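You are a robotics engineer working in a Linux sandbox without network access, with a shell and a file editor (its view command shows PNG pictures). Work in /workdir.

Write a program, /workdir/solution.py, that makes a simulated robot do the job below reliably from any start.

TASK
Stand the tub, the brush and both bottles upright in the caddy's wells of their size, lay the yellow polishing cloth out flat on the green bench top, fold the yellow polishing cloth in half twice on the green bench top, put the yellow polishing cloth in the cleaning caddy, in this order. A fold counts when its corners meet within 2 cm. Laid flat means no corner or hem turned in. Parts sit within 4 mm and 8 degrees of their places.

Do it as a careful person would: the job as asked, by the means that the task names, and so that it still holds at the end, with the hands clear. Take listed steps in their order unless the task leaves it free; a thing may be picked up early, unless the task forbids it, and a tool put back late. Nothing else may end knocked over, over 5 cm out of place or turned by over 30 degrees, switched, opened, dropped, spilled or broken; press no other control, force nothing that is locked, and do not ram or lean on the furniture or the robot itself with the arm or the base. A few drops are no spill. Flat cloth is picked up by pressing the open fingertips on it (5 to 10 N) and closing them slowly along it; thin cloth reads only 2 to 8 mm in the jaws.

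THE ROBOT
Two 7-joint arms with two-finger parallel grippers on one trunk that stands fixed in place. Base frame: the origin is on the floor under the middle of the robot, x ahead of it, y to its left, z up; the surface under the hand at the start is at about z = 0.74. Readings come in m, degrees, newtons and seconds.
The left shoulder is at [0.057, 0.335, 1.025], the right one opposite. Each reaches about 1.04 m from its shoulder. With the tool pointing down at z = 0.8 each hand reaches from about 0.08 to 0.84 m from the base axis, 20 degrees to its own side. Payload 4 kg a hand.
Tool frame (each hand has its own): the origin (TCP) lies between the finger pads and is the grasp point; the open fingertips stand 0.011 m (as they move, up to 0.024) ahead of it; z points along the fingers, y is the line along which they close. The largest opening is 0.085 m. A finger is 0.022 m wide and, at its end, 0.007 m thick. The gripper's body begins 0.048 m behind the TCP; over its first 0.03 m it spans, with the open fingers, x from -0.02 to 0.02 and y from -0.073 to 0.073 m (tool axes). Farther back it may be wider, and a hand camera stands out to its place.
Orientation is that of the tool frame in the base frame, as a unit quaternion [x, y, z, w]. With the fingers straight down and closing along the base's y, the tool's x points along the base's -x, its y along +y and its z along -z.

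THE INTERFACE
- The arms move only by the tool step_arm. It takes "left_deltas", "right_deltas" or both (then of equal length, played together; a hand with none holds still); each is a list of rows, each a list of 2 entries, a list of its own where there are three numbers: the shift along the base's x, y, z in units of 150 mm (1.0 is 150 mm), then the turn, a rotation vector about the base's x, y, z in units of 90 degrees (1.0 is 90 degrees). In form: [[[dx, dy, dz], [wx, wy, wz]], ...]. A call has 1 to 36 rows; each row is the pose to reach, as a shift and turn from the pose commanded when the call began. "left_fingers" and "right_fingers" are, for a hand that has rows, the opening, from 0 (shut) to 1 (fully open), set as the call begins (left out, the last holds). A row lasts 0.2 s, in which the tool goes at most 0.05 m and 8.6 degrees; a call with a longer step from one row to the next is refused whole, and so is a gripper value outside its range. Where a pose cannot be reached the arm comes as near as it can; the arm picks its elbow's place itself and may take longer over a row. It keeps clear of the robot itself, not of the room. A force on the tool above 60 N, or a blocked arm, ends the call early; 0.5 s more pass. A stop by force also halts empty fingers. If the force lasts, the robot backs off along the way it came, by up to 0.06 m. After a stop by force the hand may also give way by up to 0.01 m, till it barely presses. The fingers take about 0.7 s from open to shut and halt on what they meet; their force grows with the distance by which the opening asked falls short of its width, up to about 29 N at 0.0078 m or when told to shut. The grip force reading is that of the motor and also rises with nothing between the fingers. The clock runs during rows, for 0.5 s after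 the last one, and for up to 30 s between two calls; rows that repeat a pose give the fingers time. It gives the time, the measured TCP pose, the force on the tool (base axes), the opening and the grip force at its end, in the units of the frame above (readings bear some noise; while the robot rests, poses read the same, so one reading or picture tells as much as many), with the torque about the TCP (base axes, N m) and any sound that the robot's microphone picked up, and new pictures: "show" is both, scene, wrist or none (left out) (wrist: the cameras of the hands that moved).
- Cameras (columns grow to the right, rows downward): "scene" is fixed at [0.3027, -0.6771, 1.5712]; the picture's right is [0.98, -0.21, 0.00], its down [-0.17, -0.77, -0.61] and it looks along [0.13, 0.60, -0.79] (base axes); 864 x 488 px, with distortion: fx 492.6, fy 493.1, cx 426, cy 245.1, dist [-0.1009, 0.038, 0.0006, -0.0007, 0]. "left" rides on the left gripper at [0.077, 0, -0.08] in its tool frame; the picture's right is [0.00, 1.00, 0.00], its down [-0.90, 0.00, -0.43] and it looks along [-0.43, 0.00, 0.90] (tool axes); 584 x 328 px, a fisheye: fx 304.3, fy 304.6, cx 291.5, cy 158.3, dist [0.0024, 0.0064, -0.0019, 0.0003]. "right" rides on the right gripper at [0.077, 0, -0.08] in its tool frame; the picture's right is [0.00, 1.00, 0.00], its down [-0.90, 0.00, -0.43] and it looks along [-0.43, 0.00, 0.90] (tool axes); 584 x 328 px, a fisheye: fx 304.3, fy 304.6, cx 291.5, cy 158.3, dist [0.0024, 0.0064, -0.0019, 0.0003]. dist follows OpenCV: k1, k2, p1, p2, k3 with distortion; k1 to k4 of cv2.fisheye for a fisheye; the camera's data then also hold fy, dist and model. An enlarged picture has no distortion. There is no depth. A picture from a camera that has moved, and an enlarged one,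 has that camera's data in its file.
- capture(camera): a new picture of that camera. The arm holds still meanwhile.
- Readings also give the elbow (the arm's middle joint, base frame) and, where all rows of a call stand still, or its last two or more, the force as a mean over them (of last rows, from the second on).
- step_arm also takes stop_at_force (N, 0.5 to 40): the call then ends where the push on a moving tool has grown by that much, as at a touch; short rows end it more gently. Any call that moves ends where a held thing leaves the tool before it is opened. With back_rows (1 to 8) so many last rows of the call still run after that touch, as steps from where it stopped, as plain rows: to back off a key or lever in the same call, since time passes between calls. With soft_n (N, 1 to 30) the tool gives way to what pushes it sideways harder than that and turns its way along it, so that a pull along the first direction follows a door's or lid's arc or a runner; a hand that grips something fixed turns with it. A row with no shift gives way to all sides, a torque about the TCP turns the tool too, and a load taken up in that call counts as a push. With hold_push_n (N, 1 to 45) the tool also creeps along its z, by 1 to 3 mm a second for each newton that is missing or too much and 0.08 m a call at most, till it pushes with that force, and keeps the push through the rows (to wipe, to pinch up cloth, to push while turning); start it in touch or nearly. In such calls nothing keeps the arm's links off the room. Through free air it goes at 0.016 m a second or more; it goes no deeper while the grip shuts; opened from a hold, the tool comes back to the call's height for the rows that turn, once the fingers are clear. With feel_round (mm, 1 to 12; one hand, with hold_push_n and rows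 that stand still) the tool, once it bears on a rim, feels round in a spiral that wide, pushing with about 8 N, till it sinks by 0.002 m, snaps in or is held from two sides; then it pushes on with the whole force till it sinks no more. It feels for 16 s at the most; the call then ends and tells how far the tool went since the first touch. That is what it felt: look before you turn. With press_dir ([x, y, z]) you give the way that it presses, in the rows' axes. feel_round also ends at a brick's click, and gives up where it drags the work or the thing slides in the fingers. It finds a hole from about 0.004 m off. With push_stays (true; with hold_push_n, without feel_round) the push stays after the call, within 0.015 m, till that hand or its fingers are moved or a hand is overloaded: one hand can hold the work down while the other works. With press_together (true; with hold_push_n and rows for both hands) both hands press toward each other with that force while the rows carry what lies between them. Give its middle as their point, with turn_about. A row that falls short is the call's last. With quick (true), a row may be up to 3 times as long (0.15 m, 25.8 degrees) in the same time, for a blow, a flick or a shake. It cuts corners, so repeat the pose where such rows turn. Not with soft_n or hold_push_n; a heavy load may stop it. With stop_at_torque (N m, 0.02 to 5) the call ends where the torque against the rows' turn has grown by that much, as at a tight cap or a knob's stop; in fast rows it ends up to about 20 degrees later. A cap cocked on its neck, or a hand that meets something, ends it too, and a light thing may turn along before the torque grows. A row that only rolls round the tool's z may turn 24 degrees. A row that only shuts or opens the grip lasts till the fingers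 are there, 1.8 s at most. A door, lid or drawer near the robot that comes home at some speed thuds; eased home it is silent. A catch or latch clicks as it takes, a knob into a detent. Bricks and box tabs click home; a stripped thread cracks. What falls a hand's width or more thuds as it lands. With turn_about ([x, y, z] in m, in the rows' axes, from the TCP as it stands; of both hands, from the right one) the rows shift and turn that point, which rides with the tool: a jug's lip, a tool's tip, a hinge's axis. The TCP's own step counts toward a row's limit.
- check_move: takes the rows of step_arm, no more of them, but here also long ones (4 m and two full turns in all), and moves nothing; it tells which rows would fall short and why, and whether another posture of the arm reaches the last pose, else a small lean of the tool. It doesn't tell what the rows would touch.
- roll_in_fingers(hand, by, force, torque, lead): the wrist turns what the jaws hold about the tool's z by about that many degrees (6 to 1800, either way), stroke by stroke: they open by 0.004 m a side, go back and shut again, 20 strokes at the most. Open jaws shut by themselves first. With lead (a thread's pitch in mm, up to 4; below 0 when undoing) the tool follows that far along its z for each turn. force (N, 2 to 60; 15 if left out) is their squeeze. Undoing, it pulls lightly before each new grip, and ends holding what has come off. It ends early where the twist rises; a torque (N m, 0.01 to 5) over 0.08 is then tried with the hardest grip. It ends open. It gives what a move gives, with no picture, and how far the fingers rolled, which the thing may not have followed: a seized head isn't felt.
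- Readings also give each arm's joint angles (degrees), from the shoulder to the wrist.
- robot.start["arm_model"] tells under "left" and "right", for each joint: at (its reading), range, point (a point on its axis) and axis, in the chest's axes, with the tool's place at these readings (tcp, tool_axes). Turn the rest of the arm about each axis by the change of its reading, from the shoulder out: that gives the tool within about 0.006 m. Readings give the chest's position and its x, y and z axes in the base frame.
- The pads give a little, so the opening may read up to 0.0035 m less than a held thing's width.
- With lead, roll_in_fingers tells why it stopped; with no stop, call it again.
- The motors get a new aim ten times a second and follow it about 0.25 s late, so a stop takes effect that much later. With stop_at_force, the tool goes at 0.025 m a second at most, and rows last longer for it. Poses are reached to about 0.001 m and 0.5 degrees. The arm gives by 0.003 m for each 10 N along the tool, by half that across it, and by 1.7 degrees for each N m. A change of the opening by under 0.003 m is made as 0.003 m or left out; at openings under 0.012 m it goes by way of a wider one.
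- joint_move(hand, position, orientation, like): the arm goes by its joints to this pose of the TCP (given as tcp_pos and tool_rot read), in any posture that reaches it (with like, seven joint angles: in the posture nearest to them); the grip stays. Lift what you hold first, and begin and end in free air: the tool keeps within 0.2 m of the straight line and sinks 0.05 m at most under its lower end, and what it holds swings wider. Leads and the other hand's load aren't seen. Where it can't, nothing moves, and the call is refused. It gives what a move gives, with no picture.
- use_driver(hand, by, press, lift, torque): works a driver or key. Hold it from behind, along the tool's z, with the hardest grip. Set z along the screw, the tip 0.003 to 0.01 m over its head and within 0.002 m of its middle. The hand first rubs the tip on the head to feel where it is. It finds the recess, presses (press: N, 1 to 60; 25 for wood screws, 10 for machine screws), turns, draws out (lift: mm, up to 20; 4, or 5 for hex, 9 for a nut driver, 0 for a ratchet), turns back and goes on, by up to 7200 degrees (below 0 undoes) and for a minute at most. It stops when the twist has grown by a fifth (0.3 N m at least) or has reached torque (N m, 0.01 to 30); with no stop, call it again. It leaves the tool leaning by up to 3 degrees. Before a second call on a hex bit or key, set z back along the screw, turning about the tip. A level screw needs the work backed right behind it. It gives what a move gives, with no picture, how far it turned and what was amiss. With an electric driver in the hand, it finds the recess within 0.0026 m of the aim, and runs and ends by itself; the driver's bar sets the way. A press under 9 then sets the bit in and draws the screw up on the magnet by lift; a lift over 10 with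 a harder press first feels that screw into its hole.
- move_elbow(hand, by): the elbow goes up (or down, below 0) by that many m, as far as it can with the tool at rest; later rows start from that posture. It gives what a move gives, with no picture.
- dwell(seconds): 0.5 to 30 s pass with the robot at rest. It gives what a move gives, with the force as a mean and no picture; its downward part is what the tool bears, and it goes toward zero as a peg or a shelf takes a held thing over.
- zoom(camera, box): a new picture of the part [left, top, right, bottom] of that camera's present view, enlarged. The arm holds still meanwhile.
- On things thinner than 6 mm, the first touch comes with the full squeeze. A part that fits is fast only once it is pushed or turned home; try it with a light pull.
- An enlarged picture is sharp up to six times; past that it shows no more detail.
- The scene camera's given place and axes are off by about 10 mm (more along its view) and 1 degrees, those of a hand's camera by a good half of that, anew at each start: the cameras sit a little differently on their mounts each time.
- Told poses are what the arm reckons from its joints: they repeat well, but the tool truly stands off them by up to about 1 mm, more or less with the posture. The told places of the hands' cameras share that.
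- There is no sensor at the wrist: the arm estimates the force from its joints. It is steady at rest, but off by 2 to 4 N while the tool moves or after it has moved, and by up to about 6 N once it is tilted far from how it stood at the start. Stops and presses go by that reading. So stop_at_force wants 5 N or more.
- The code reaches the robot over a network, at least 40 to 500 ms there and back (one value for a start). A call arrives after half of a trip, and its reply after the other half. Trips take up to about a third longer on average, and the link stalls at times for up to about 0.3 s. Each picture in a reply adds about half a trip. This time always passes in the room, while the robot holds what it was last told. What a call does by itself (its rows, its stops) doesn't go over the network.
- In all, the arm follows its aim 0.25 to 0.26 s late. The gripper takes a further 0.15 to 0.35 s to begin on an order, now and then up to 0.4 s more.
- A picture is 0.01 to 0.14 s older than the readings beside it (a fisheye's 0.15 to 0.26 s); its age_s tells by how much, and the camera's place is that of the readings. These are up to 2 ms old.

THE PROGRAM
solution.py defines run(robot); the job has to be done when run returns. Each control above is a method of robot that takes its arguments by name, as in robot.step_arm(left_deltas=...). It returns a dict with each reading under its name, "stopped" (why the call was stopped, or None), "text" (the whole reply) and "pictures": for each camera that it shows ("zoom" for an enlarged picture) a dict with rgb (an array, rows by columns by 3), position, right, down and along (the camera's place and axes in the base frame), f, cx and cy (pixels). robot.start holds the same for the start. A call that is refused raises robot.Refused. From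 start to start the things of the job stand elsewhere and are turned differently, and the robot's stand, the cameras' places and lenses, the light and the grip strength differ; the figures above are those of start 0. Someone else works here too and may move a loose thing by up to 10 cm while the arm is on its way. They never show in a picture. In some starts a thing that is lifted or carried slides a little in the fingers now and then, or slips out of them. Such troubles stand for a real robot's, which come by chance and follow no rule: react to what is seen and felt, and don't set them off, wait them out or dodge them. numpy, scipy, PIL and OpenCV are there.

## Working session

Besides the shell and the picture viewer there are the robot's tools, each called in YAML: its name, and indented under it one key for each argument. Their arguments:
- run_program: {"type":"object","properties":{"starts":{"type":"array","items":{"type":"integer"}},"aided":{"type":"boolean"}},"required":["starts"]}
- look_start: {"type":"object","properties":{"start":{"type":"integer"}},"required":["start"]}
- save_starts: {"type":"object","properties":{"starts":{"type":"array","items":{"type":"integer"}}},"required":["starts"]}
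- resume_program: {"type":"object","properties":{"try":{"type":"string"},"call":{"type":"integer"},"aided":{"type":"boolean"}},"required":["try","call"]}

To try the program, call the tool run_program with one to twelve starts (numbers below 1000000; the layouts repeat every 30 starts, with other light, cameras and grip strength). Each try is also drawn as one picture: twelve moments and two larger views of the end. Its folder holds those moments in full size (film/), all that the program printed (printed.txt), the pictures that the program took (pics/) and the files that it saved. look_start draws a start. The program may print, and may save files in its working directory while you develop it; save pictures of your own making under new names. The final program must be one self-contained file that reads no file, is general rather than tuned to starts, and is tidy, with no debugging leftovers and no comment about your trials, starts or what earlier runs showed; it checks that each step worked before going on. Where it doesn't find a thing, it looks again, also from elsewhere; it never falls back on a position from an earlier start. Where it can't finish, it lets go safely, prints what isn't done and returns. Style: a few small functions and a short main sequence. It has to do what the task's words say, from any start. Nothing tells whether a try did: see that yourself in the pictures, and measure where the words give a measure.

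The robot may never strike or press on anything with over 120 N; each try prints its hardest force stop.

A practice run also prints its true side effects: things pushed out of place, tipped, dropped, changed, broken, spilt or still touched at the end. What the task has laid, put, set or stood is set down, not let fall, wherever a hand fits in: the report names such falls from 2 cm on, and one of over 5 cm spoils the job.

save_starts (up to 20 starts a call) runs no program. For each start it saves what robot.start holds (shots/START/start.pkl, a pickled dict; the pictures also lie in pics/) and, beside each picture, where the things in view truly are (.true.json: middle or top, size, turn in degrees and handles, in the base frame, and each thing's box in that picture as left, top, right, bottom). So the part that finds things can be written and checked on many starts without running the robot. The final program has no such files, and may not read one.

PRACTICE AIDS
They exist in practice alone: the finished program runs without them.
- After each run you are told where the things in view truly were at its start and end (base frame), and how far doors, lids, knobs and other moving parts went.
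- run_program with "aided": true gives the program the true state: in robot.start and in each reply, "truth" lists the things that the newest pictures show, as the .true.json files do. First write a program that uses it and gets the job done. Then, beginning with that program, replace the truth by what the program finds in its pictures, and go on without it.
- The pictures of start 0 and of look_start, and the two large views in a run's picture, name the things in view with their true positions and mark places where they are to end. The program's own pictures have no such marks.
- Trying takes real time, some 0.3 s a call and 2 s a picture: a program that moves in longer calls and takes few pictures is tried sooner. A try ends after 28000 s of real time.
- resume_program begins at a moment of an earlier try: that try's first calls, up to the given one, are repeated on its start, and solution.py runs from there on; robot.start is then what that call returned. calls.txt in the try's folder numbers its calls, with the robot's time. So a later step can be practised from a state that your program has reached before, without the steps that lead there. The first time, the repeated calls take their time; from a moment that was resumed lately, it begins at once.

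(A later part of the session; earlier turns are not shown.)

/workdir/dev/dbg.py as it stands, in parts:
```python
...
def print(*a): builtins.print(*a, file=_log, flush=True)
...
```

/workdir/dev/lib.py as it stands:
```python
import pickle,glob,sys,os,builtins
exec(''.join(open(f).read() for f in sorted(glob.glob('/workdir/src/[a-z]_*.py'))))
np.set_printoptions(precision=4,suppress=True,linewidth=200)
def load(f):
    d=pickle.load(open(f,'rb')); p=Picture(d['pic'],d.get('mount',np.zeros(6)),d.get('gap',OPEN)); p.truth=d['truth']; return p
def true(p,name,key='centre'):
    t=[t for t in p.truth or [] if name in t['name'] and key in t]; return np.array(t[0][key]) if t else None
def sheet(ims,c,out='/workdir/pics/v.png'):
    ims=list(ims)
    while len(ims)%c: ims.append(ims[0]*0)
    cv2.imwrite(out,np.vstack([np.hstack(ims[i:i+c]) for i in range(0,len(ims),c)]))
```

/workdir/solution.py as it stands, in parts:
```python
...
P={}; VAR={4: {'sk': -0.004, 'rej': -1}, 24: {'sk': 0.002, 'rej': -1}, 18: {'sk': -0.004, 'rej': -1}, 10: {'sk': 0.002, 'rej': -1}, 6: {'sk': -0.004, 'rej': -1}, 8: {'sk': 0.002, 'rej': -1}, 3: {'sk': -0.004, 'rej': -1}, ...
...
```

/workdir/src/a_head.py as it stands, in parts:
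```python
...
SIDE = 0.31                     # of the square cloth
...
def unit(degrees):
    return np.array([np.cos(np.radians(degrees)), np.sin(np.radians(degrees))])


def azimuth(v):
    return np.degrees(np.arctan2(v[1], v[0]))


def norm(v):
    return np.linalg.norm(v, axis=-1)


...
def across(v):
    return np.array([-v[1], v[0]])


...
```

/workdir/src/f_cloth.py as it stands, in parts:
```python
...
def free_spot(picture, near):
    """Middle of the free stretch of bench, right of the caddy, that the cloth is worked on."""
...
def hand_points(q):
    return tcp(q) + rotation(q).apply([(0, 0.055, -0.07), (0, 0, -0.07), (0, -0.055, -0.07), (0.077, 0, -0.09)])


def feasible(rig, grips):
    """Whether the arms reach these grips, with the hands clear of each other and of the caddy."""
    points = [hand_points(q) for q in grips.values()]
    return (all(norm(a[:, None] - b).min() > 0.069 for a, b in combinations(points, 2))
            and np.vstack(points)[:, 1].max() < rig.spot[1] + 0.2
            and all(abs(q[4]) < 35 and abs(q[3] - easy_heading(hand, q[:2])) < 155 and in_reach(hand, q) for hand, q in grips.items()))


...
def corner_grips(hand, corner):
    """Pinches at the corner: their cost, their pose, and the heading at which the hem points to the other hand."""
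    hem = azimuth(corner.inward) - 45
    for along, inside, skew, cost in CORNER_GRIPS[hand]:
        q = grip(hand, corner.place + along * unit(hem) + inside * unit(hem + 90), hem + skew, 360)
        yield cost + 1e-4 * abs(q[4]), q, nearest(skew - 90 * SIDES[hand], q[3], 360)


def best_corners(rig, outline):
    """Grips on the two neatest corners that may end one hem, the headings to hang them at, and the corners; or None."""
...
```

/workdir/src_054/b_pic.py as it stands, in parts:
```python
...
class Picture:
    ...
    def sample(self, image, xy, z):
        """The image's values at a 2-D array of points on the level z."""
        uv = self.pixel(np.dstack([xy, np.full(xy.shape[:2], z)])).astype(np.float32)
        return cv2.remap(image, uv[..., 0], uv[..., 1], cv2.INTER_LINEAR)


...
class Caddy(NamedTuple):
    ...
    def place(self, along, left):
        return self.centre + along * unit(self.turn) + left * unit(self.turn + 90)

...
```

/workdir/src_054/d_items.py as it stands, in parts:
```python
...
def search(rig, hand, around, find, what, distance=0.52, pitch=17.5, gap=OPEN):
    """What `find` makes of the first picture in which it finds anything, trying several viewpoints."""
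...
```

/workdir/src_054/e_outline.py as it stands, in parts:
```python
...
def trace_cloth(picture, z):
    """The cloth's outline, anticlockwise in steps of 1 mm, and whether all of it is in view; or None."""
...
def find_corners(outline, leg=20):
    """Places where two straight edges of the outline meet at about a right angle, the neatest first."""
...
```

```bash
cd /workdir && cat > dev/t_b.py <<'E'
exec(open('/workdir/dev/lib.py').read()); import re
class R: pass
seen=set()
for r in sys.argv[1:]:
  for d in sorted(glob.glob(f'/workdir/runs/{r}_start*'),key=lambda d:int(d.split('start')[1])):
    s=int(d.split('start')[1])%30
    if s in seen: continue
    A=re.findall(r'RESULT after (\d) (\d+)',open(d+'/log.txt').read())
    if not A: continue
    seen.add(s)
    rig=R(); p=load(glob.glob(f'{d}/{int(A[0][1]):03d}_*.pkl')[0]); rig.spot=free_spot(p,np.array([.49,-.2])); rig.drawn=1
    o=trace_cloth(p,.743)[0]; b=best_corners(rig,o); ca,cb=b[2]['left'],b[2]['right']
    out=f"{d.split('/')[-1]:14s} spot {rig.spot.round(3)} c2 {ca.place.round(3)} hem {azimuth(ca.inward)-45:4.0f} R {b[0]['right'][3]:4.0f} p{b[0]['right'][4]:3.0f} |"
    for cost,q,h in corner_grips('left',ca):
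        g={'left':q,'right':b[0]['right']}; P=[hand_points(x) for x in g.values()]
        out+=f" h{q[3]:4.0f} p{q[4]:4.0f} clr{1000*norm(P[0][:,None]-P[1]).min():4.0f} hang{h:4.0f} {'ok' if feasible(rig,g) else '--'} |"
    print(out)
E
python3 dev/t_b.py 055 054 053 052 051 050 049 048 047 046 045 044
```

```text
055_start3     spot [ 0.49  -0.175] c2 [ 0.405 -0.253] hem   10 R  -39 p  0 | h  10 p   0 clr  80 hang -90 ok | h-170 p   0 clr  85 hang-270 ok | h-260 p   0 clr  82 hang-360 -- | h -80 p   0 clr  67 hang-180 -- |
055_start4     spot [ 0.49  -0.285] c2 [ 0.306 -0.354] hem    8 R  -42 p  0 | h   8 p  14 clr  99 hang -90 ok | h-172 p -13 clr  99 hang-270 ok | h-262 p  -4 clr  88 hang-360 -- | h -82 p   4 clr  74 hang-180 ok |
055_start5     spot [ 0.49 -0.18] c2 [ 0.407 -0.254] hem   10 R  -43 p  0 | h  10 p   0 clr  85 hang -90 ok | h-170 p   0 clr  86 hang-270 ok | h-260 p   0 clr  86 hang-360 -- | h -80 p   0 clr  64 hang-180 -- |
055_start6     spot [ 0.49  -0.165] c2 [ 0.41  -0.253] hem    9 R  -40 p  0 | h   9 p   0 clr  80 hang -90 ok | h-171 p   0 clr  86 hang-270 ok | h-261 p   0 clr  81 hang-360 -- | h -81 p   0 clr  67 hang-180 -- |
055_start8     spot [ 0.535 -0.185] c2 [ 0.457 -0.253] hem   10 R  -42 p  0 | h  10 p   0 clr  81 hang -90 ok | h-170 p   0 clr  84 hang-270 ok | h 100 p  -0 clr  83 hang   0 -- | h -80 p   0 clr  65 hang-180 -- |
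055_start10    spot [ 0.49  -0.095] c2 [ 0.309 -0.202] hem   10 R  -40 p  0 | h  10 p   0 clr  81 hang -90 ok | h-170 p   0 clr  85 hang-270 ok | h-260 p   0 clr  83 hang-360 -- | h -80 p   0 clr  65 hang-180 -- |
055_start11    spot [ 0.49  -0.125] c2 [ 0.402 -0.203] hem    8 R  -42 p  0 | h   8 p   0 clr  81 hang -90 ok | h-172 p   0 clr  87 hang-270 ok | h  98 p   0 clr  83 hang   0 -- | h -82 p   0 clr  66 hang-180 -- |
055_start14    spot [ 0.49 -0.27] c2 [ 0.307 -0.352] hem    9 R  -43 p  0 | h   9 p  13 clr  97 hang -90 ok | h-171 p -12 clr  97 hang-270 ok | h-261 p  -4 clr  90 hang-360 -- | h -81 p   4 clr  72 hang-180 ok |
055_start17    spot [ 0.49  -0.125] c2 [ 0.409 -0.202] hem   11 R  -41 p  0 | h  11 p   0 clr  83 hang -90 ok | h-169 p   0 clr  84 hang-270 ok | h-259 p   0 clr  84 hang-360 -- | h -79 p   0 clr  64 hang-180 -- |
055_start18    spot [ 0.49 -0.17] c2 [ 0.355 -0.256] hem    9 R  -42 p  0 | h   9 p   0 clr  83 hang -90 ok | h-171 p   0 clr  86 hang-270 ok | h-261 p   0 clr  85 hang-360 -- | h -81 p   0 clr  66 hang-180 -- |
055_start23    spot [ 0.49  -0.075] c2 [ 0.357 -0.15 ] hem    9 R  -43 p  0 | h   9 p   0 clr  83 hang -90 ok | h-171 p   0 clr  86 hang-270 ok | h-261 p   0 clr  85 hang-360 -- | h -81 p   0 clr  64 hang-180 -- |
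055_start24    spot [ 0.49 -0.29] c2 [ 0.406 -0.355] hem   10 R  -41 p  0 | h  10 p   0 clr  82 hang -90 -- | h-170 p   0 clr  85 hang-270 -- | h-260 p -12 clr  99 hang-360 -- | h -80 p  12 clr  86 hang-180 ok |
054_start7     spot [ 0.49 -0.18] c2 [ 0.307 -0.254] hem   11 R  -41 p  0 | h  11 p   0 clr  83 hang -90 ok | h-169 p   0 clr  84 hang-270 ok | h-259 p   0 clr  84 hang-360 -- | h -79 p   0 clr  65 hang-180 -- |
054_start15    spot [ 0.49  -0.235] c2 [ 0.356 -0.303] hem    7 R  -42 p  0 | h   7 p   0 clr  79 hang -90 ok | h-173 p   0 clr  88 hang-270 ok | h-263 p   0 clr  82 hang-360 -- | h -83 p   0 clr  66 hang-180 -- |
052_start150   spot [ 0.49  -0.255] c2 [ 0.407 -0.353] hem    8 R  -41 p  0 | h   8 p   0 clr  79 hang -90 -- | h-172 p   0 clr  85 hang-270 -- | h-262 p -12 clr  97 hang-360 -- | h -82 p  12 clr  86 hang-180 ok |
052_start151   spot [ 0.49 -0.24] c2 [ 0.305 -0.303] hem    8 R  -40 p  0 | h   8 p   0 clr  79 hang -90 ok | h-172 p   0 clr  86 hang-270 ok | h-262 p   0 clr  81 hang-360 -- | h -82 p   0 clr  67 hang-180 -- |
052_start152   spot [ 0.49 -0.24] c2 [ 0.358 -0.301] hem    6 R  -42 p  0 | h   6 p   0 clr  78 hang -90 ok | h-174 p   0 clr  88 hang-270 ok | h-264 p   0 clr  81 hang-360 -- | h -84 p   0 clr  67 hang-180 -- |
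052_start159   spot [ 0.49 -0.19] c2 [ 0.358 -0.251] hem    9 R  -43 p  0 | h   9 p   0 clr  84 hang -90 ok | h-171 p   0 clr  86 hang-270 ok | h-261 p   0 clr  85 hang-360 -- | h -81 p   0 clr  65 hang-180 -- |
049_start12    spot [ 0.49 -0.14] c2 [ 0.307 -0.254] hem   10 R  -40 p  0 | h  10 p   0 clr  81 hang -90 ok | h-170 p   0 clr  85 hang-270 ok | h-260 p   0 clr  82 hang-360 -- | h -80 p   0 clr  66 hang-180 -- |
049_start19    spot [ 0.49 -0.21] c2 [ 0.407 -0.303] hem   10 R  -41 p  0 | h  10 p   6 clr  88 hang -90 ok | h-170 p  -5 clr  92 hang-270 ok | h-260 p  -3 clr  87 hang-360 -- | h -80 p   4 clr  73 hang-180 ok |
049_start20    spot [ 0.49  -0.175] c2 [ 0.36  -0.251] hem   11 R  -42 p  0 | h  11 p   0 clr  84 hang -90 ok | h-169 p   0 clr  84 hang-270 ok | h-259 p   0 clr  85 hang-360 -- | h -79 p   0 clr  64 hang-180 -- |
049_start21    spot [ 0.49  -0.225] c2 [ 0.408 -0.303] hem    8 R  -41 p  0 | h   8 p   6 clr  88 hang -90 ok | h-172 p  -6 clr  94 hang-270 ok | h-262 p  -3 clr  87 hang-360 -- | h -82 p   4 clr  74 hang-180 ok |
049_start22    spot [ 0.49  -0.185] c2 [ 0.306 -0.253] hem    7 R  -41 p  0 | h   7 p   0 clr  79 hang -90 ok | h-173 p   0 clr  87 hang-270 ok | h-263 p   0 clr  81 hang-360 -- | h -83 p   0 clr  66 hang-180 -- |
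048_start13    spot [ 0.49 -0.19] c2 [ 0.356 -0.251] hem    8 R  -43 p  0 | h   8 p   0 clr  82 hang -90 ok | h-172 p   0 clr  87 hang-270 ok | h-262 p   0 clr  84 hang-360 -- | h -82 p   0 clr  65 hang-180 -- |
048_start16    spot [ 0.49  -0.155] c2 [ 0.308 -0.252] hem   10 R  -42 p  0 | h  10 p   0 clr  83 hang -90 ok | h-170 p   0 clr  85 hang-270 ok | h-260 p   0 clr  85 hang-360 -- | h -80 p   0 clr  64 hang-180 -- |
```

```bash
cd /workdir && cat > dev/t_q6.py <<'E'
import re,glob,sys,numpy as np
rows=[]
for r in sys.argv[2:]:
  for d in sorted(glob.glob(f'/workdir/runs/{r}_start*'),key=lambda d:int(d.split('start')[1])):
    T=open(d+'/log.txt').read()
    L=re.findall(r"\['pinch', '%s'\] s \| l \[(.*?)\] F(\[.*?\]) g([\d.]+)/(\d+) q(\S+) \| r \[(.*?)\] F(\[.*?\]) g([\d.]+)/(\d+) q(\S+)"%sys.argv[1],T)
    if len(L)<4: continue
    a=re.search(r"RESULT after 4 \d+ (\[.*?\]) (\[.*?\])(.*? edges \[(.*?)\] diag \[(.*?)\])?",T)
    e=max(eval('['+a[4]+','+a[5]+']')) if a and a[4] else -1
    q=eval(L[0][9]); z=[float(l[5].split()[2])*1000-740 for l in L[:3]]
    rows.append((q[5],f"{d.split('/')[-1].replace('start',''):8s} R {L[0][5][:15]} q6 {q[5]:3d} q4 {q[3]} z {z[0]:.1f}>{z[1]:.1f}>{z[2]:.1f} F{L[1][6]:16s} g {L[0][7]}>{L[1][7]}>{L[2][7]}>{L[3][7]} | Lg {L[1][2]}>{L[3][2]} err {e} {a[1] if a else ''}"))
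for r in sorted(rows): print(r[1])
E
python3 dev/t_q6.py fold_again 050 051 052 053 054 055
```

```text
050_14   R  0.3269 -0.2487 q6   6 q4 141 z 25.6>22.8>26.0 F[-2.0,0.6,11.3]  g 45.2>46.4>3.6>3.6 | Lg 46.1>7.1 err 13 [159 155 158 157]
051_24   R  0.33   -0.2656 q6   6 q4 140 z 27.1>23.3>25.9 F[-1.4,0.3,9.6]   g 42.0>42.0>11.2>10.8 | Lg 43.2>8.4 err 16 [154 158 158 160]
051_4    R  0.3287 -0.2588 q6   6 q4 141 z 27.0>23.4>25.7 F[-1.7,-1.2,12.0] g 41.6>42.3>3.2>2.8 | Lg 42.7>7.7 err 13 [157 158 158 157]
053_24   R  0.33   -0.2623 q6   6 q4 140 z 27.6>25.3>26.1 F[-0.4,1.0,11.6]  g 35.6>34.4>4.8>2.4 | Lg 35.2>4.0 err 16 [161 160 156 154]
054_24   R  0.3322 -0.2661 q6   6 q4 140 z 26.4>21.6>25.7 F[-3.1,0.5,9.1]   g 42.4>51.2>11.2>4.8 | Lg 43.6>6.0 err 16 [154 157 158 163]
054_4    R  0.3297 -0.2589 q6   6 q4 141 z 26.8>23.4>25.6 F[-0.9,0.0,12.3]  g 42.0>42.7>11.5>11.5 | Lg 42.3>8.0 err 22 [158 157 159 164]
055_24   R  0.3296 -0.2649 q6   6 q4 141 z 26.5>21.3>25.7 F[-0.2,-2.0,7.1]  g 42.0>52.8>4.0>3.2 | Lg 43.2>3.6 err 30 [155 159 159 171]
051_14   R  0.3338 -0.2466 q6   7 q4 139 z 27.2>23.2>25.9 F[-2.4,-0.4,9.6]  g 42.3>44.4>10.9>4.8 | Lg 43.2>9.2 err 17 [163 157 156 160]
052_154  R  0.331  -0.2547 q6   7 q4 140 z 27.4>22.9>25.8 F[-1.4,1.5,13.2]  g 42.4>44.4>3.2>3.2 | Lg 42.8>5.2 err -1 [154 159 159 161]
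053_14   R  0.3292 -0.2458 q6   7 q4 140 z 28.2>25.1>26.2 F[-1.9,-0.4,12.2] g 30.8>32.5>5.3>3.2 | Lg 31.3>2.4 err 34 [156 158 157 158]
053_4    R  0.3293 -0.2614 q6   7 q4 140 z 27.5>25.0>25.9 F[-1.5,0.9,11.5]  g 35.3>36.0>3.5>3.5 | Lg 35.7>5.9 err 13 [156 156 157 157]
054_14   R  0.3312 -0.247  q6   7 q4 140 z 27.2>23.4>25.9 F[-2.4,-0.1,11.2] g 42.0>43.2>12.1>11.6 | Lg 42.3>6.5 err 15 [158 159 158 164]
055_14   R  0.3313 -0.2475 q6   7 q4 140 z 27.4>23.4>26.2 F[-0.1,-1.3,11.9] g 42.3>44.0>8.3>4.4 | Lg 43.2>4.1 err 15 [155 159 158 160]
055_4    R  0.3294 -0.262  q6   7 q4 140 z 27.1>23.5>25.9 F[0.2,-1.1,11.4]  g 42.0>42.3>11.2>10.9 | Lg 42.3>7.3 err 15 [156 155 157 158]
050_24   R  0.3231 -0.2701 q6   8 q4 140 z 26.2>22.9>25.8 F[-1.7,-0.2,11.6] g 45.2>46.0>11.6>11.2 | Lg 46.8>10.8 err 27 [166 156 157 164]
050_4    R  0.3244 -0.2638 q6   8 q4 140 z 26.2>23.0>25.8 F[-1.3,-0.1,10.4] g 44.8>45.1>3.2>3.2 | Lg 46.5>4.9 err 13 [156 157 156 158]
052_150  R  0.3338 -0.2359 q6   8 q4 138 z 27.3>23.2>25.7 F[-4.5,-0.6,10.1] g 42.3>43.7>8.7>3.9 | Lg 43.7>5.6 err -1 [156 154 155 155]
050_15   R  0.3266 -0.2081 q6  10 q4 137 z 26.5>22.9>25.6 F[-1.4,-3.3,12.3] g 45.1>46.6>10.7>10.7 | Lg 46.6>12.9 err -1 
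051_15   R  0.3324 -0.2073 q6  10 q4 137 z 27.6>22.9>25.9 F[-1.1,-1.5,8.6]  g 42.5>43.7>3.0>2.2 | Lg 34.4>7.8 err 16 [156 156 156 160]
052_151  R  0.3307 -0.2131 q6  10 q4 137 z 27.2>23.5>25.7 F[-1.8,-0.4,11.2] g 42.0>42.4>10.8>10.8 | Lg 42.4>7.2 err -1 [155 159 157 158]
052_152  R  0.3328 -0.2133 q6  10 q4 137 z 27.1>23.2>26.0 F[-2.9,1.9,11.4]  g 42.0>43.2>6.8>2.4 | Lg 42.8>4.8 err -1 [158 160 156 162]
053_15   R  0.3249 -0.2034 q6  10 q4 137 z 28.2>23.0>26.0 F[0.1,-0.7,7.9]   g 31.4>42.2>1.9>1.9 | Lg 32.6>2.2 err 117 [153 152 159 161]
054_15   R  0.3291 -0.2051 q6  10 q4 137 z 27.0>23.2>25.9 F[-1.7,-1.0,12.3] g 42.5>44.0>7.0>6.7 | Lg 43.7>5.6 err 15 [159 159 156 157]
050_5    R  0.3247 -0.1552 q6  12 q4 133 z 26.2>23.1>25.8 F[0.0,-1.7,11.6]  g 45.1>46.0>4.0>4.0 | Lg 45.1>5.9 err 14 [156 157 157 159]
050_3    R  0.3247 -0.1528 q6  13 q4 133 z 25.8>22.9>26.0 F[-1.7,-1.6,12.0] g 45.1>46.0>3.2>3.2 | Lg 45.6>4.8 err 13 [162 155 157 158]
052_155  R  0.3302 -0.1506 q6  13 q4 132 z 26.9>22.9>25.6 F[1.3,0.5,8.3]    g 42.3>43.2>8.0>7.6 | Lg 42.3>5.3 err -1 [158 159 156 159]
053_3    R  0.3257 -0.1511 q6  13 q4 132 z 27.0>24.0>26.1 F[-1.8,-1.4,11.5] g 35.2>36.0>2.4>1.9 | Lg 35.5>3.2 err 20 [156 155 158 159]
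054_7    R  0.3286 -0.1541 q6  13 q4 132 z 25.8>23.2>25.7 F[-2.9,1.3,10.9]  g 42.0>42.7>3.1>3.1 | Lg 42.5>7.9 err 12 [158 156 156 158]
055_3    R  0.3265 -0.1496 q6  13 q4 132 z 27.0>23.3>25.9 F[-1.6,-2.1,12.2] g 42.4>43.2>3.2>3.2 | Lg 42.4>12.4 err 11 [159 156 157 159]
050_6    R  0.3284 -0.1427 q6  14 q4 131 z 26.5>23.0>26.1 F[0.8,-0.6,11.6]  g 45.1>46.4>9.9>9.0 | Lg 46.7>6.7 err 11 [157 154 157 160]
051_3    R  0.3279 -0.149  q6  14 q4 132 z 27.7>23.4>25.9 F[-1.1,-0.4,11.8] g 42.0>42.8>10.8>10.3 | Lg 43.2>10.8 err 16 [165 160 157 161]
051_5    R  0.3311 -0.1529 q6  14 q4 132 z 26.2>23.2>25.9 F[-2.6,-0.1,9.9]  g 42.0>43.1>7.3>5.3 | Lg 42.5>5.5 err 14 [159 158 157 159]
052_153  R  0.3285 -0.1498 q6  14 q4 132 z 27.4>23.2>25.6 F[-1.2,-1.9,11.6] g 42.5>43.5>11.6>11.6 | Lg 42.5>5.4 err -1 [155 160 158 159]
052_157  R  0.3315 -0.151  q6  14 q4 132 z 27.2>23.2>25.5 F[-0.7,-0.2,11.1] g 42.4>43.2>12.8>12.8 | Lg 43.6>8.4 err -1 [158 155 156 161]
052_159  R  0.3304 -0.1558 q6  14 q4 132 z 26.9>22.9>25.5 F[-1.1,-3.2,10.4] g 42.4>43.2>3.6>3.6 | Lg 42.4>7.9 err -1 [165 159 156 157]
053_5    R  0.3228 -0.1465 q6  14 q4 132 z 27.7>24.8>26.0 F[-0.2,-1.7,12.9] g 30.8>30.8>1.5>1.5 | Lg 31.2>2.4 err 113 [152 156 156 161]
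054_3    R  0.3284 -0.1464 q6  14 q4 131 z 27.3>23.5>25.8 F[-1.4,-0.4,11.1] g 41.5>42.4>11.2>11.2 | Lg 43.2>8.4 err 26 [158 159 162 164]
055_18   R  0.3251 -0.1382 q6  14 q4 131 z 27.2>23.1>25.5 F[-1.6,2.0,11.6]  g 42.5>42.8>3.1>3.1 | Lg 42.5>9.6 err 15 [162 157 157 159]
055_5    R  0.3274 -0.146  q6  14 q4 132 z 26.5>23.6>25.8 F[-0.9,-0.6,11.3] g 42.5>43.1>3.3>3.3 | Lg 42.5>4.0 err 14 [160 158 159 161]
051_6    R  0.3316 -0.1392 q6  15 q4 130 z 27.2>23.7>26.0 F[-3.0,1.0,10.5]  g 42.2>44.2>8.3>5.8 | Lg 44.2>6.1 err 12 [160 156 156 157]
052_156  R  0.3288 -0.1377 q6  15 q4 130 z 26.4>23.4>25.8 F[-1.0,-1.5,11.8] g 42.0>42.8>3.6>3.6 | Lg 42.0>7.6 err -1 [158 156 157 155]
053_6    R  0.3295 -0.1396 q6  15 q4 131 z 28.1>25.1>26.1 F[-2.4,-0.2,11.9] g 34.9>36.5>4.8>4.5 | Lg 36.5>12.2 err 12 [160 157 156 157]
054_18   R  0.3251 -0.1366 q6  15 q4 130 z 26.9>23.0>25.4 F[0.3,-0.1,12.1]  g 41.8>42.8>9.3>8.1 | Lg 42.5>4.7 err 33 [157 157 158 163]
055_6    R  0.3294 -0.1381 q6  15 q4 130 z 27.3>23.4>26.1 F[-0.6,-0.8,12.9] g 41.9>43.2>6.7>6.1 | Lg 43.2>12.2 err 14 [159 155 156 158]
050_11   R  0.3208 -0.1043 q6  17 q4 128 z 26.1>22.4>26.0 F[-3.4,-0.8,10.9] g 45.1>47.3>1.6>1.6 | Lg 46.0>2.9 err 144 [154 156 157 156]
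050_17   R  0.3284 -0.1018 q6  18 q4 126 z 26.7>23.2>25.8 F[1.3,-0.4,11.3]  g 45.1>45.9>11.2>11.2 | Lg 46.5>5.3 err 18 [159 153 154 158]
050_8    R  0.3716 -0.1618 q6  18 q4 126 z 26.6>23.3>26.0 F[-1.9,-1.2,11.8] g 44.8>45.6>3.2>3.2 | Lg 45.2>5.6 err 12 [156 154 155 157]
051_11   R  0.3281 -0.1036 q6  18 q4 126 z 27.0>23.1>25.6 F[-4.0,0.0,11.7]  g 42.0>43.9>11.2>10.8 | Lg 44.4>6.7 err 14 [155 158 161 154]
052_158  R  0.3739 -0.1602 q6  18 q4 126 z 26.9>23.0>25.8 F[-1.3,0.1,12.0]  g 42.3>43.5>3.6>3.2 | Lg 42.8>8.0 err -1 [158 159 157 153]
053_11   R  0.3245 -0.097  q6  18 q4 126 z 27.3>24.6>26.1 F[-3.2,-1.1,12.8] g 30.4>31.2>6.0>1.9 | Lg 32.4>1.9 err 174 [154 156 159 154]
053_17   R  0.3277 -0.0963 q6  18 q4 126 z 27.2>24.6>26.4 F[-0.9,0.4,11.4]  g 35.3>35.6>4.8>4.8 | Lg 35.3>2.0 err 13 [164 160 156 152]
054_11   R  0.329  -0.0967 q6  18 q4 126 z 26.2>23.1>25.9 F[-3.4,-0.1,11.5] g 42.4>43.9>7.9>7.6 | Lg 42.8>7.9 err 14 [160 156 158 162]
054_17   R  0.3297 -0.0974 q6  18 q4 126 z 26.7>23.4>25.8 F[-0.6,-0.8,12.4] g 42.0>42.3>9.5>9.2 | Lg 42.3>4.8 err 16 [161 155 156 159]
055_11   R  0.3286 -0.0956 q6  18 q4 126 z 27.2>23.1>25.6 F[-3.3,-2.8,12.2] g 42.4>43.9>12.0>12.0 | Lg 42.8>5.3 err 16 [160 156 158 162]
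055_8    R  0.3742 -0.1592 q6  18 q4 126 z 27.0>23.7>26.1 F[-1.0,-1.3,11.3] g 42.3>42.8>6.4>3.6 | Lg 42.3>5.6 err 19 [159 154 156 155]
051_17   R  0.3288 -0.0954 q6  19 q4 125 z 26.9>23.3>25.9 F[0.4,-2.4,11.6]  g 42.0>42.8>9.2>9.2 | Lg 42.8>5.3 err 15 [165 155 155 157]
052_161  R  0.33   -0.0886 q6  19 q4 124 z 27.2>22.8>25.7 F[-4.2,0.1,12.9]  g 41.9>43.5>3.2>3.2 | Lg 43.2>9.9 err -1 [158 157 157 161]
050_23   R  0.3263 -0.0484 q6  22 q4 120 z 26.4>23.4>26.0 F[-1.7,-0.6,11.1] g 45.1>45.5>9.5>9.1 | Lg 45.1>5.6 err 15 [156 156 156 157]
050_10   R  0.3296 -0.0522 q6  23 q4 120 z 26.8>23.0>25.6 F[-1.8,-1.5,10.9] g 45.2>46.4>12.4>12.0 | Lg 46.8>6.0 err 14 [157 156 156 158]
051_10   R  0.3321 -0.0504 q6  23 q4 119 z 26.7>23.3>25.5 F[-1.8,-0.6,11.4] g 42.0>42.8>12.4>12.4 | Lg 43.6>9.2 err 19 [160 157 155 156]
051_23   R  0.3284 -0.0448 q6  23 q4 119 z 27.5>23.9>26.1 F[-1.4,-0.5,10.4] g 42.3>42.7>5.3>4.6 | Lg 42.0>4.9 err 12 [156 156 157 159]
052_160  R  0.3309 -0.0492 q6  23 q4 119 z 26.8>23.5>25.8 F[-2.3,0.7,13.3]  g 42.5>43.2>6.0>4.5 | Lg 43.5>5.3 err -1 [162 159 159 162]
054_10   R  0.3343 -0.0476 q6  23 q4 118 z 26.5>23.4>25.4 F[-1.3,-1.8,12.4] g 42.4>43.2>3.2>2.8 | Lg 44.0>10.0 err 15 [165 157 156 157]
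054_23   R  0.3287 -0.0444 q6  23 q4 119 z 27.2>23.6>26.2 F[-0.7,-2.2,12.8] g 42.3>43.0>4.9>4.9 | Lg 42.0>5.6 err 14 [158 157 158 159]
055_10   R  0.3305 -0.049  q6  23 q4 119 z 26.6>23.2>25.7 F[-2.6,-1.2,12.3] g 42.0>43.2>10.4>5.2 | Lg 43.2>6.0 err 15 [160 159 156 158]
055_23   R  0.3305 -0.0472 q6  23 q4 119 z 27.1>23.7>26.2 F[-1.5,-0.3,12.0] g 42.3>43.0>2.8>2.8 | Lg 42.0>9.5 err 26 [159 153 156 163]
053_10   R  0.3277 -0.0411 q6  24 q4 118 z 28.2>24.6>25.9 F[-0.9,-0.5,12.4] g 30.8>31.2>2.4>2.0 | Lg 31.6>2.0 err 32 [163 158 158 170]
053_23   R  0.3253 -0.0441 q6  24 q4 119 z 27.7>24.6>26.2 F[-0.5,-2.4,12.9] g 35.7>36.0>2.1>1.8 | Lg 35.3>2.1 err 190 [131 157 180 193]
```

```bash
cd /workdir && python3 dev/t_q6.py stow 051 052 053 054 055 | cut -c1-125 | awk 'NR%2==0'; python3 dev/t_q6.py fold_once 054 055 | cut -c1-125 | awk 'NR%3==0'
```

```text
051_15   R  0.4773 -0.262  q6  29 q4 111 z 24.7>18.3>27.7 F[0.6,-1.6,8.9]   g 70.3>72.5>12.6>11.5 | Lg 72.9>9.6 err 16 [156 1
052_152  R  0.4799 -0.2732 q6  29 q4 111 z 24.5>17.5>27.5 F[0.4,-1.3,11.0]  g 70.4>72.1>11.6>8.3 | Lg 71.2>6.0 err -1 [158 16
053_4    R  0.4742 -0.3225 q6  29 q4 112 z 27.1>21.1>28.1 F[0.3,-0.6,11.2]  g 61.9>63.3>8.8>8.0 | Lg 63.7>6.6 err 13 [156 156
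054_15   R  0.4737 -0.2639 q6  29 q4 112 z 25.0>18.5>28.1 F[1.2,-1.0,10.3]  g 69.9>72.2>8.5>7.8 | Lg 72.9>9.2 err 15 [159 159
051_24   R  0.4799 -0.328  q6  30 q4 111 z 24.9>18.3>27.4 F[0.4,0.5,10.0]   g 70.0>72.0>12.8>11.6 | Lg 72.8>8.0 err 16 [154 1
052_151  R  0.4801 -0.2673 q6  30 q4 110 z 25.0>19.2>28.0 F[-0.4,0.0,9.9]   g 70.0>70.8>10.4>10.0 | Lg 71.6>6.8 err -1 [155 1
053_14   R  0.4808 -0.3051 q6  30 q4 111 z 26.8>20.7>29.4 F[-0.6,-2.9,8.6]  g 62.4>64.8>14.5>9.5 | Lg 63.9>7.7 err 34 [156 15
053_3    R  0.4684 -0.2063 q6  30 q4 110 z 26.4>20.6>28.3 F[0.8,-3.2,9.8]   g 61.9>63.6>13.2>12.0 | Lg 63.1>4.0 err 20 [156 1
054_7    R  0.4803 -0.2258 q6  30 q4 109 z 24.8>16.8>27.9 F[2.8,1.1,10.1]   g 70.3>72.5>7.9>7.7 | Lg 72.5>9.6 err 12 [158 156
055_5    R  0.4784 -0.2164 q6  30 q4 109 z 25.0>17.5>26.8 F[2.0,-2.1,9.9]   g 70.4>71.9>14.3>11.2 | Lg 71.5>10.3 err 14 [160 
051_6    R  0.4798 -0.2031 q6  31 q4 108 z 24.8>18.3>28.2 F[3.6,1.1,8.2]    g 70.4>72.3>8.0>7.0 | Lg 73.6>9.3 err 12 [160 156
052_156  R  0.479  -0.2133 q6  31 q4 108 z 25.1>16.9>28.3 F[2.4,-1.6,11.1]  g 70.4>72.0>9.2>7.6 | Lg 71.6>6.0 err -1 [158 156
054_18   R  0.4789 -0.2008 q6  31 q4 108 z 24.5>17.9>27.6 F[1.5,1.1,9.0]    g 70.4>71.3>11.2>11.2 | Lg 71.9>7.7 err 33 [157 1
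055_3    R  0.4789 -0.2221 q6  31 q4 109 z 25.4>18.8>28.1 F[0.5,-1.8,9.6]   g 70.3>72.0>11.2>11.2 | Lg 72.0>10.8 err 11 [159 
051_5    R  0.4811 -0.2096 q6  32 q4 108 z 25.6>17.5>28.8 F[1.4,-1.5,9.8]   g 70.0>71.5>10.8>6.8 | Lg 71.5>5.3 err 14 [159 15
053_6    R  0.4817 -0.2033 q6  32 q4 107 z 27.3>20.3>28.5 F[1.2,1.3,12.2]   g 62.4>64.6>9.9>8.3 | Lg 64.6>9.6 err 12 [160 157
051_11   R  0.4771 -0.1598 q6  33 q4 105 z 25.1>16.7>25.6 F[0.0,-1.5,9.5]   g 70.3>72.5>23.6>8.4 | Lg 72.7>7.9 err 14 [155 15
053_11   R  0.4685 -0.1536 q6  33 q4 106 z 27.1>18.4>27.1 F[-0.7,-1.9,10.5] g 62.4>65.3>8.9>8.9 | Lg 64.0>10.3 err 174 [154 1
052_159  R  0.5035 -0.2494 q6  34 q4 105 z 24.7>16.6>27.5 F[2.4,-1.7,7.9]   g 70.3>72.0>7.6>6.7 | Lg 71.6>4.8 err -1 [165 159
053_5    R  0.5078 -0.2418 q6  34 q4 104 z 26.7>19.7>28.4 F[1.6,-1.8,10.3]  g 62.5>64.0>4.4>4.4 | Lg 63.6>3.5 err 113 [152 15
051_23   R  0.4764 -0.1015 q6  36 q4 100 z 25.3>20.0>28.4 F[1.3,-0.4,11.4]  g 70.3>62.3>7.3>6.6 | Lg 71.7>6.6 err 12 [156 156
052_160  R  0.4827 -0.1231 q6  36 q4 101 z 25.2>18.5>28.1 F[1.1,0.4,10.2]   g 70.0>71.5>11.5>10.7 | Lg 72.7>5.3 err -1 [162 1
054_10   R  0.485  -0.1181 q6  36 q4 101 z 24.8>18.3>29.9 F[0.4,-0.8,9.4]   g 70.0>71.2>12.8>10.4 | Lg 72.0>7.6 err 15 [165 1
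055_10   R  0.4847 -0.1131 q6  36 q4 100 z 24.8>19.3>28.2 F[1.4,-1.0,10.2]  g 70.4>69.2>9.6>8.8 | Lg 72.8>6.4 err 15 [160 159
055_8    R  0.5254 -0.2256 q6  36 q4 100 z 25.9>19.0>28.3 F[1.5,-0.9,10.1]  g 70.4>71.2>10.8>10.0 | Lg 71.2>10.8 err 19 [159 
054_14   R  0.4733 -0.4131 q6  29 q4 111 z 26.7>24.3>26.1 F[-3.0,0.2,7.3]   g 39.6>39.9>2.7>2.7 | Lg 40.8>2.7 err 15 [158 159
055_18   R  0.4718 -0.308  q6  29 q4 113 z 26.4>23.6>25.3 F[-0.8,0.4,8.6]   g 40.3>40.9>2.8>2.8 | Lg 40.0>2.8 err 15 [162 157
054_23   R  0.4732 -0.2147 q6  30 q4 110 z 26.5>24.2>25.8 F[-1.2,-1.6,8.6]  g 39.9>40.3>2.8>2.8 | Lg 40.3>2.8 err 14 [158 157
055_24   R  0.4733 -0.4333 q6  30 q4 110 z 26.3>23.9>25.6 F[-0.8,0.9,7.9]   g 40.4>40.4>2.4>2.4 | Lg 40.8>2.4 err 30 [155 159
054_24   R  0.4737 -0.4307 q6  31 q4 110 z 26.1>23.9>25.8 F[-0.7,0.3,7.5]   g 40.4>40.4>2.4>2.4 | Lg 40.8>2.8 err 16 [154 157
055_23   R  0.4737 -0.218  q6  31 q4 110 z 26.5>24.3>25.8 F[-1.0,-0.5,7.3]  g 39.9>40.3>2.8>2.8 | Lg 40.3>2.8 err 26 [159 153
054_3    R  0.5041 -0.3247 q6  34 q4 106 z 25.8>24.2>25.7 F[-1.2,0.0,7.0]   g 39.6>40.0>2.9>2.9 | Lg 40.8>2.4 err 26 [158 159
```

```bash
cd /workdir && cat src/b_pic.py | sed -n 1,140p; cat src/d_items.py | tail -150
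```

```text
# ---------------------------------------------------------------- pictures

class Picture:
    """A hand camera's picture, colour-balanced on the bench, with its mount's error taken out."""

    def __init__(self, raw, mount=np.zeros(6), gap=OPEN):
        self.raw = raw
        told = np.array([raw["right"], raw["down"], raw["along"]]).T
        self.position = raw["position"] + told @ mount[:3]
        self.axes = told @ Rotation.from_rotvec(mount[3:]).as_matrix()
        self.matrix = np.array([[raw["f"], 0, raw["cx"]], [0, raw["fy"], raw["cy"]], [0, 0, 1]])
        self.dist = np.array(raw["dist"], float)
        self.gap = gap

    @cached_property
    def rgb(self):
        rgb = cv2.GaussianBlur(self.raw["rgb"], (0, 0), 0.7)
        hsv = cv2.cvtColor(rgb, cv2.COLOR_RGB2HSV)
        bench = cv2.inRange(hsv, (33, 30, 90), (68, 90, 255)) > 0
        gain = COLOURS["bench"] / np.median(rgb[bench], axis=0) if bench.sum() > 2000 else 1
        return (rgb * gain).astype(np.float32)

    @cached_property
    def labels(self):
        tints = np.diff(np.log(self.rgb + 8))[:, :, None] - np.diff(np.log(np.array(list(COLOURS.values())) + 8))
        return norm(tints).argmin(axis=2)

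    def mask(self, colour):
        """1 where that is the nearest of the known colours."""
        return (self.labels == list(COLOURS).index(colour)) * self.clear

    @cached_property
    def clear(self):
        """1 where the fingers hide nothing."""
        rows, columns = np.indices(self.rgb.shape[:2])
        beyond_pad = np.abs(columns - self.raw["cx"]) - 1200 * self.gap
        finger = (rows > 198) & (beyond_pad > -14) & (beyond_pad < 38 + 1.2 * np.maximum(rows - 228, 0))
        return np.float32(~finger & ((rows < 272) | (beyond_pad < -14)))

    @cached_property
    def over_bench(self):
        """1 within the bench top's outline."""
        bench = cv2.findNonZero(cv2.erode(self.mask("bench"), np.ones((9, 9))))
        inside = np.zeros_like(self.clear)
        if bench is not None:
            cv2.fillConvexPoly(inside, cv2.convexHull(bench), 1)
        return cv2.dilate(inside, np.ones((31, 31)))

    def pixel(self, points):
        q = (points - self.position) @ self.axes
        off = norm(q[..., :2]) + 1e-12
        angle = np.arctan2(off, q[..., 2])
        bent = angle * (1 + sum(k * angle ** (2 * n + 2) for n, k in enumerate(self.dist)))
        return q[..., :2] * (bent / off)[..., None] * np.diag(self.matrix)[:2] + self.matrix[:2, 2]

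    def ray(self, pixels):
        pixels = np.asarray(pixels, float)
        flat = cv2.fisheye.undistortPoints(pixels.reshape(-1, 1, 2), self.matrix, self.dist)[:, 0]
        return (np.c_[flat, np.ones(len(flat))] @ self.axes.T).reshape(*pixels.shape[:-1], 3)

    def on_level(self, pixels, z):
        ray = self.ray(pixels)
        return self.position[:2] + ray[..., :2] * (z - self.position[2]) / ray[..., 2:]

    def sample(self, image, xy, z):
        """The image's values at a 2-D array of points on the level z."""
        uv = self.pixel(np.dstack([xy, np.full(xy.shape[:2], z)])).astype(np.float32)
        return cv2.remap(image, uv[..., 0], uv[..., 1], cv2.INTER_LINEAR)


def grid(centre, half, step):
    """Points of a square patch: rows run along x, columns along y."""
    ticks = np.arange(-round(half / step), round(half / step) + 1) * step
    return np.dstack(np.meshgrid(ticks, ticks, indexing="ij")) + centre


def peak(scores):
    return np.unravel_index(np.argmax(scores), scores.shape)


class Caddy(NamedTuple):
    centre: np.ndarray
    turn: float                 # azimuth of the row of wells, which lies to the right

    def place(self, along, left):
        return self.centre + along * unit(self.turn) + left * unit(self.turn + 90)

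    def local(self, xy):
        return (xy - self.centre) @ np.transpose([unit(self.turn), unit(self.turn + 90)])

    def well(self, item):
        return self.place(item.well, -0.11)


def find_caddy(picture, facing=0):
    """The dark rectangle of the caddy's size, turned about that way, or None."""
    points = grid(np.array([0.5, 0.1]), 0.5, 0.004)
    dark = picture.sample(picture.mask("grey") * (picture.rgb[..., 1] < 140), points, RIM)
    bench = picture.sample(picture.mask("bench"), points, RIM)
    best = (0.7, None)
    for turn in np.arange(-90, 90, 2.0):
        local = np.abs(grid(0, 0.21, 0.004) @ np.array([unit(turn), unit(turn + 90)]).T)
        outside = (local - CADDY / 2).max(axis=2)
        body, border = np.float32(outside < 0), np.float32((outside > 0) & (outside < 0.02))
        scores = cv2.filter2D(dark - bench, -1, body / body.sum())
        scores += cv2.filter2D(bench - dark, -1, border / border.sum()) / 2
        if scores.max() > best[0]:
            best = (scores.max(), Caddy(points[peak(scores)], nearest(turn, facing)))
    return best[1]


def find_well(picture, radius, near, reach):
    """Centre of the dark disc of this radius within reach of a point, and how clear it is."""
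    shade = np.log(picture.rgb.mean(axis=2) + 10)
    spokes = np.array([unit(a) for a in range(0, 360, 10)])

    def at(image, centres, radii):
        points = centres[:, None, None] + spokes[:, None] * radii[:, None]
        return picture.sample(image, points.reshape(len(centres), -1, 2), RIM).reshape(points.shape[:3])

    centres = grid(near, reach, 0.001).reshape(-1, 2)
    ring = radius + np.array([-0.0012, 0.0015])
    step = np.diff(at(shade, centres, ring))[..., 0] * (at(picture.clear, centres, ring).min(axis=2) > 0.99)
    scores = np.clip(step, -0.15, 0.15).mean(axis=1) / 0.15
    centre = centres[np.argmax(scores)]

    radii = radius + np.arange(-0.003, 0.003, 0.0002)
    slope = np.diff(at(np.exp(shade), centre[None], radii)[0])
    edge = np.clip(slope - slope.max(axis=1, keepdims=True) / 2, 0, None) + 1e-9
    rim = centre + spokes * (edge @ (radii[1:] - 0.0001) / edge.sum(axis=1))[:, None]
    weight = np.clip(step[np.argmax(scores)] / 0.15, 0, 1)
    fit = least_squares(lambda p: weight * (norm(rim - p[:2]) - p[2]), [*centre, radius], loss="cauchy", f_scale=0.0004)
    return fit.x[:2], scores.max()


def find_empty_caddy(picture):
    """The caddy, turned so that its four empty wells are where they belong, or None."""
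    found = find_caddy(picture)
    for caddy in (found, found._replace(turn=found.turn + 180)) if found else ():
        if all(find_well(picture, item.radius + PLAY, caddy.well(item), 0.018)[1] > 0.6 for item in ITEMS):
# ---------------------------------------------------------------- the caddy and its items

GRASP_Z = RIM + 0.007           # fingertips just over the caddy's top when the item is seated
HOVER = 0.115                   # lift that clears the tallest item


def search(rig, hand, around, find, what, distance=0.52, pitch=17.5, gap=OPEN):
    """What `find` makes of the first picture in which it finds anything, trying several viewpoints."""
    rig.park(OTHER[hand])
    for shift, heading in (((0, 0), 0), ((0.1, 0), 0), ((0, -0.1), -60), ((0, 0.1), 60), ((-0.08, 0), 0), ((0.15, 0), -90)):
        found = find(rig.look(hand, viewpoint(hand, np.add(around, shift), distance, heading, pitch), gap=gap, wait=3))
        if found is not None:
            return found
    raise Trouble(f"the {what} was not found")


def locate_caddy(rig):
    rig.caddy = search(rig, "left", rig.caddy.centre, lambda picture: find_caddy(picture, rig.caddy.turn), "caddy", gap=None)


def calibrate(rig, hand):
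    """Find the hand camera's true place on its mount by seeing the empty wells from all sides."""
    for _ in range(3):
        rig.caddy = search(rig, hand, rig.caddy.centre if rig.caddy else (0.5, 0.13), find_empty_caddy, "caddy")
        sightings = []
        for distance, heading, pitch in ((0.45, 0, 17.5), (0.26, 90, 0), (0.3, 0, 17.5), (0.26, -90, 0)):
            picture = rig.look(hand, viewpoint(hand, rig.caddy.place(0, -0.11), distance, heading, pitch))
            found = {item: find_well(picture, item.radius + PLAY, rig.caddy.well(item), 0.02) for item in ITEMS}
            sightings += [(picture.raw, item, picture.pixel(np.r_[xy, RIM])) for item, (xy, score) in found.items() if score > 0.75]
        mount, misfit = fit_mount(sightings) if len(sightings) >= 14 else (None, np.inf)
        print("RESULT mount", hand, len(sightings), mount is not None and mount * [1000, 1000, 1000, 57.3, 57.3, 57.3], misfit)  # DEV
        if misfit < 1.5:
            rig.mount[hand] = mount
            return
    raise Trouble(f"the {hand} camera could not be calibrated")


def locate_item(rig, item, heading):
    """The exact place where the item stands, from two pictures of it."""
    near = search(rig, "left", rig.caddy.centre - [0.16, 0], lambda picture: spot_item(picture, item), item.name, 0.42, -8)
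    pictures, planes = [], []
    for side in (-heading, heading):
        pictures.append(rig.look("left", reachable("left", pose(near + 0.045 * unit(side), GRASP_Z + HOVER, side), True)))
        near = spot_item(pictures[-1], item)
        if near is None:
            raise Trouble(f"the {item.name} was no longer there")
        normal = across(direction(near - pictures[-1].position[:2]))
        planes.append((normal, normal @ near))
    near = np.linalg.solve(*zip(*planes))
    for _ in range(2):
        near = np.linalg.solve(*zip(*(sight_item(picture, item, near) for picture in pictures)))
    print("RESULT", item.name, near, "overlap", np.array([overlap(picture, item, np.r_[near, FLOOR]) for picture in pictures]))  # DEV
    if min(overlap(picture, item, np.r_[near, FLOOR]) for picture in pictures) < 0.3:
        raise Trouble(f"the {item.name} was not seen standing")
    return near


def holds(rig, item):
    return abs(rig.gap("left") - 2 * item.radius) < 0.005


def grasp_item(rig, item, q):
    """Take the item that stands at that pose and lift it. Returns its foot's place relative to the fingertips."""
    rig.move({"left": [q + HOVER * UP, q + 0.07 * UP]}, gap=2 * item.radius + 0.016)
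    if rig.move({"left": q}, step=0.015, stop_at_force=12):
        raise Trouble(f"the way down to the {item.name} was blocked")
    rig.move({"left": q})
    rig.shift(["left"], gap=2 * item.radius - 0.008)
    if not holds(rig, item):
        raise Trouble(f"the {item.name} was missed")
    held = rig.pose["left"].copy()
    rig.shift(["left"], [0, 0, HOVER], step=0.025)
    return np.r_[np.dot(q[:2] - held[:2], unit(held[3])) * unit(held[3]), FLOOR - held[2]]


def sight_well(rig, item, foot):
    """Hover with the item by its well. Returns the pose that seats it, allowing for a slide in the fingers."""
    q = rig.pose["left"].copy()
    for _ in range(3):
        q[:2] = rig.caddy.well(item) - foot[:2] - 0.015 * unit(q[3])
        picture = rig.look("left", q, step=0.03)
        well, score = find_well(picture, item.radius + PLAY, rig.caddy.well(item), 0.018)
        slide = measure_slide(picture, item, rig.pose["left"][:3] + foot)
        print("RESULT   well", well - rig.caddy.well(item), score, "slide", slide)  # DEV
        if score > 0.8:
            return np.r_[well - foot[:2], FLOOR - foot[2] + slide, q[3:]]
        locate_caddy(rig)
    raise Trouble(f"the well for the {item.name} was not found")


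def release_item(rig, item):
    rig.shift(["left"], gap=2 * item.radius + 0.012, wait=1)
    rig.rise(["left"], GRASP_Z + HOVER)


def insert_item(rig, item, foot):
    """Lower the held item into its well, and let go once it is down on the well's floor."""
    for attempt in range(3):
        seated = sight_well(rig, item, foot)
        rig.move({"left": [seated + 0.09 * UP, seated + 0.04 * UP]}, step=0.025)
        rig.move({"left": seated - 0.008 * UP}, step=0.005, stop_at_force=6)
        if attempt and rig.pose["left"][2] > seated[2] + 0.013:
            rig.shift(["left"], hold_push_n=10, feel_round=4, wait=2)
            rig.move({"left": np.r_[rig.pose["left"][:2], seated[2] - 0.008, seated[3:]]}, step=0.004, stop_at_force=8)
        print("RESULT   seated", (rig.pose["left"] - seated)[:3] * 1000, rig.gap("left"))  # DEV
        if rig.pose["left"][2] < seated[2] + 0.013:
            return release_item(rig, item)
        rig.rise(["left"], seated[2] + HOVER)
    raise Trouble(f"the {item.name} did not go into its well")


def stow_item(rig, item, heading):
    """Move the item to its well; where that fails, stand it back where it was."""
    q = reachable("left", pose(locate_item(rig, item, heading), GRASP_Z, heading), True)
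    try:
        insert_item(rig, item, grasp_item(rig, item, q))
    except Trouble:
        if holds(rig, item):
            rig.rise(["left"])
            rig.move({"left": [pose(q[:2], 0.93, *q[3:]), q + 0.06 * UP]})
            rig.move({"left": q - 0.012 * UP}, step=0.005, stop_at_force=6)
        release_item(rig, item)
        raise


def stow_items(rig):
    """Stow the items, with the jaws aslant to their row, until all are seen to stand in their wells."""
    missing = ITEMS
    for heading in (-45, -45, 45, -45):
        for item in missing:
            try:
                stow_item(rig, item, heading)
            except Trouble as trouble:
                print("Trying again:", trouble)
        locate_caddy(rig)
        picture = rig.look("left", viewpoint("left", rig.caddy.place(0, -0.11), 0.34, 90, -15), gap=OPEN)
        missing = [item for item in ITEMS if not stands_in_well(picture, item, rig.caddy)]
        if not missing:
            return
    raise Trouble("not in its well: " + ", ".join(item.name for item in missing))
```

```bash
cd /workdir && cat > dev/t_rc.py <<'E'
# collect outline corners of messy cloth states with truth: patches in corner axes
exec(open('/workdir/dev/lib.py').read()); import re
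out=[]
for d in sorted(glob.glob('/workdir/runs/0[345]*_start*')):
    try: T=open(d+'/log.txt').read()
    except: continue
    A=re.findall(r'RESULT after (\d) (\d+)',T)
    for i,(k,n) in enumerate(A):
        if k not in '012': continue
        try: p=load(glob.glob(f'{d}/{int(n):03d}_*.pkl')[0])
        except Exception as e: continue
        C=true(p,'cloth','own_corners')
        if C is None: continue
        t=trace_cloth(p,.743)
        if not t: continue
        o=t[0]; area=cv2.contourArea(np.float32(o))/SIDE**2
        if area>.85: continue
        if i==0 and int(d.split('/')[-1][:3])!=55: continue
        for c in find_corners(o):
            u=unit(azimuth(c.inward)-45); v=across(u); s=np.arange(-30,50)*.001
            pts=c.place+s[:,None,None]*u+s[None,:,None]*v
            out.append(dict(run=d.split('/')[-1],i=i,k=k,flaw=c.flaw,dist=norm(C[:,:2]-c.place).min(),z=C[norm(C[:,:2]-c.place).argmin(),2],patch=p.sample(p.rgb,pts,.743),area=area))
pickle.dump(out,open('/workdir/dev/rc.pkl','wb')); print(len(out),sum(o['dist']<.012 for o in out),sum(o['dist']>.025 for o in out))
E
time python3 dev/t_rc.py
```

```text
762 254 446
real	0m27.297s
user	0m32.235s
sys	0m5.995s
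```

```bash
cd /workdir && cat > dev/t_rc2.py <<'E'
import pickle,numpy as np,cv2
D=pickle.load(open('/workdir/dev/rc.pkl','rb')); D=[d for d in D if d['flaw']<.004]
real=[d for d in D if d['dist']<.010]; fake=[d for d in D if d['dist']>.025]
print(len(real),len(fake), np.percentile([d['flaw'] for d in real],[10,25,50,75,90]),np.percentile([d['flaw'] for d in fake],[10,25,50,75,90]))
rng=np.random.default_rng(0)
def row(L,n=36):
    L=sorted(L,key=lambda d:d['flaw']); L=[L[i] for i in sorted(rng.choice(int(len(L)*.7),n,replace=False))]
    ims=[]
    for d in L:
        im=cv2.resize(np.uint8(np.clip(d['patch'],0,255))[:,:,::-1],(125,125),interpolation=cv2.INTER_CUBIC); cv2.putText(im,'%.1f'%(d['flaw']*1000),(2,12),0,.4,(0,0,0),1); ims.append(im)
    return np.vstack([np.hstack(ims[i:i+12]) for i in range(0,n,12)])
cv2.imwrite('/workdir/pics/v.png',np.vstack([row(real),np.zeros((10,1500,3),np.uint8),row(fake,48)]))
E
python3 dev/t_rc2.py
```

```text
232 332 [0.00098289 0.00111369 0.00135801 0.0016214  0.00214668] [0.00123596 0.00152576 0.0022723  0.00309237 0.00367938]
```

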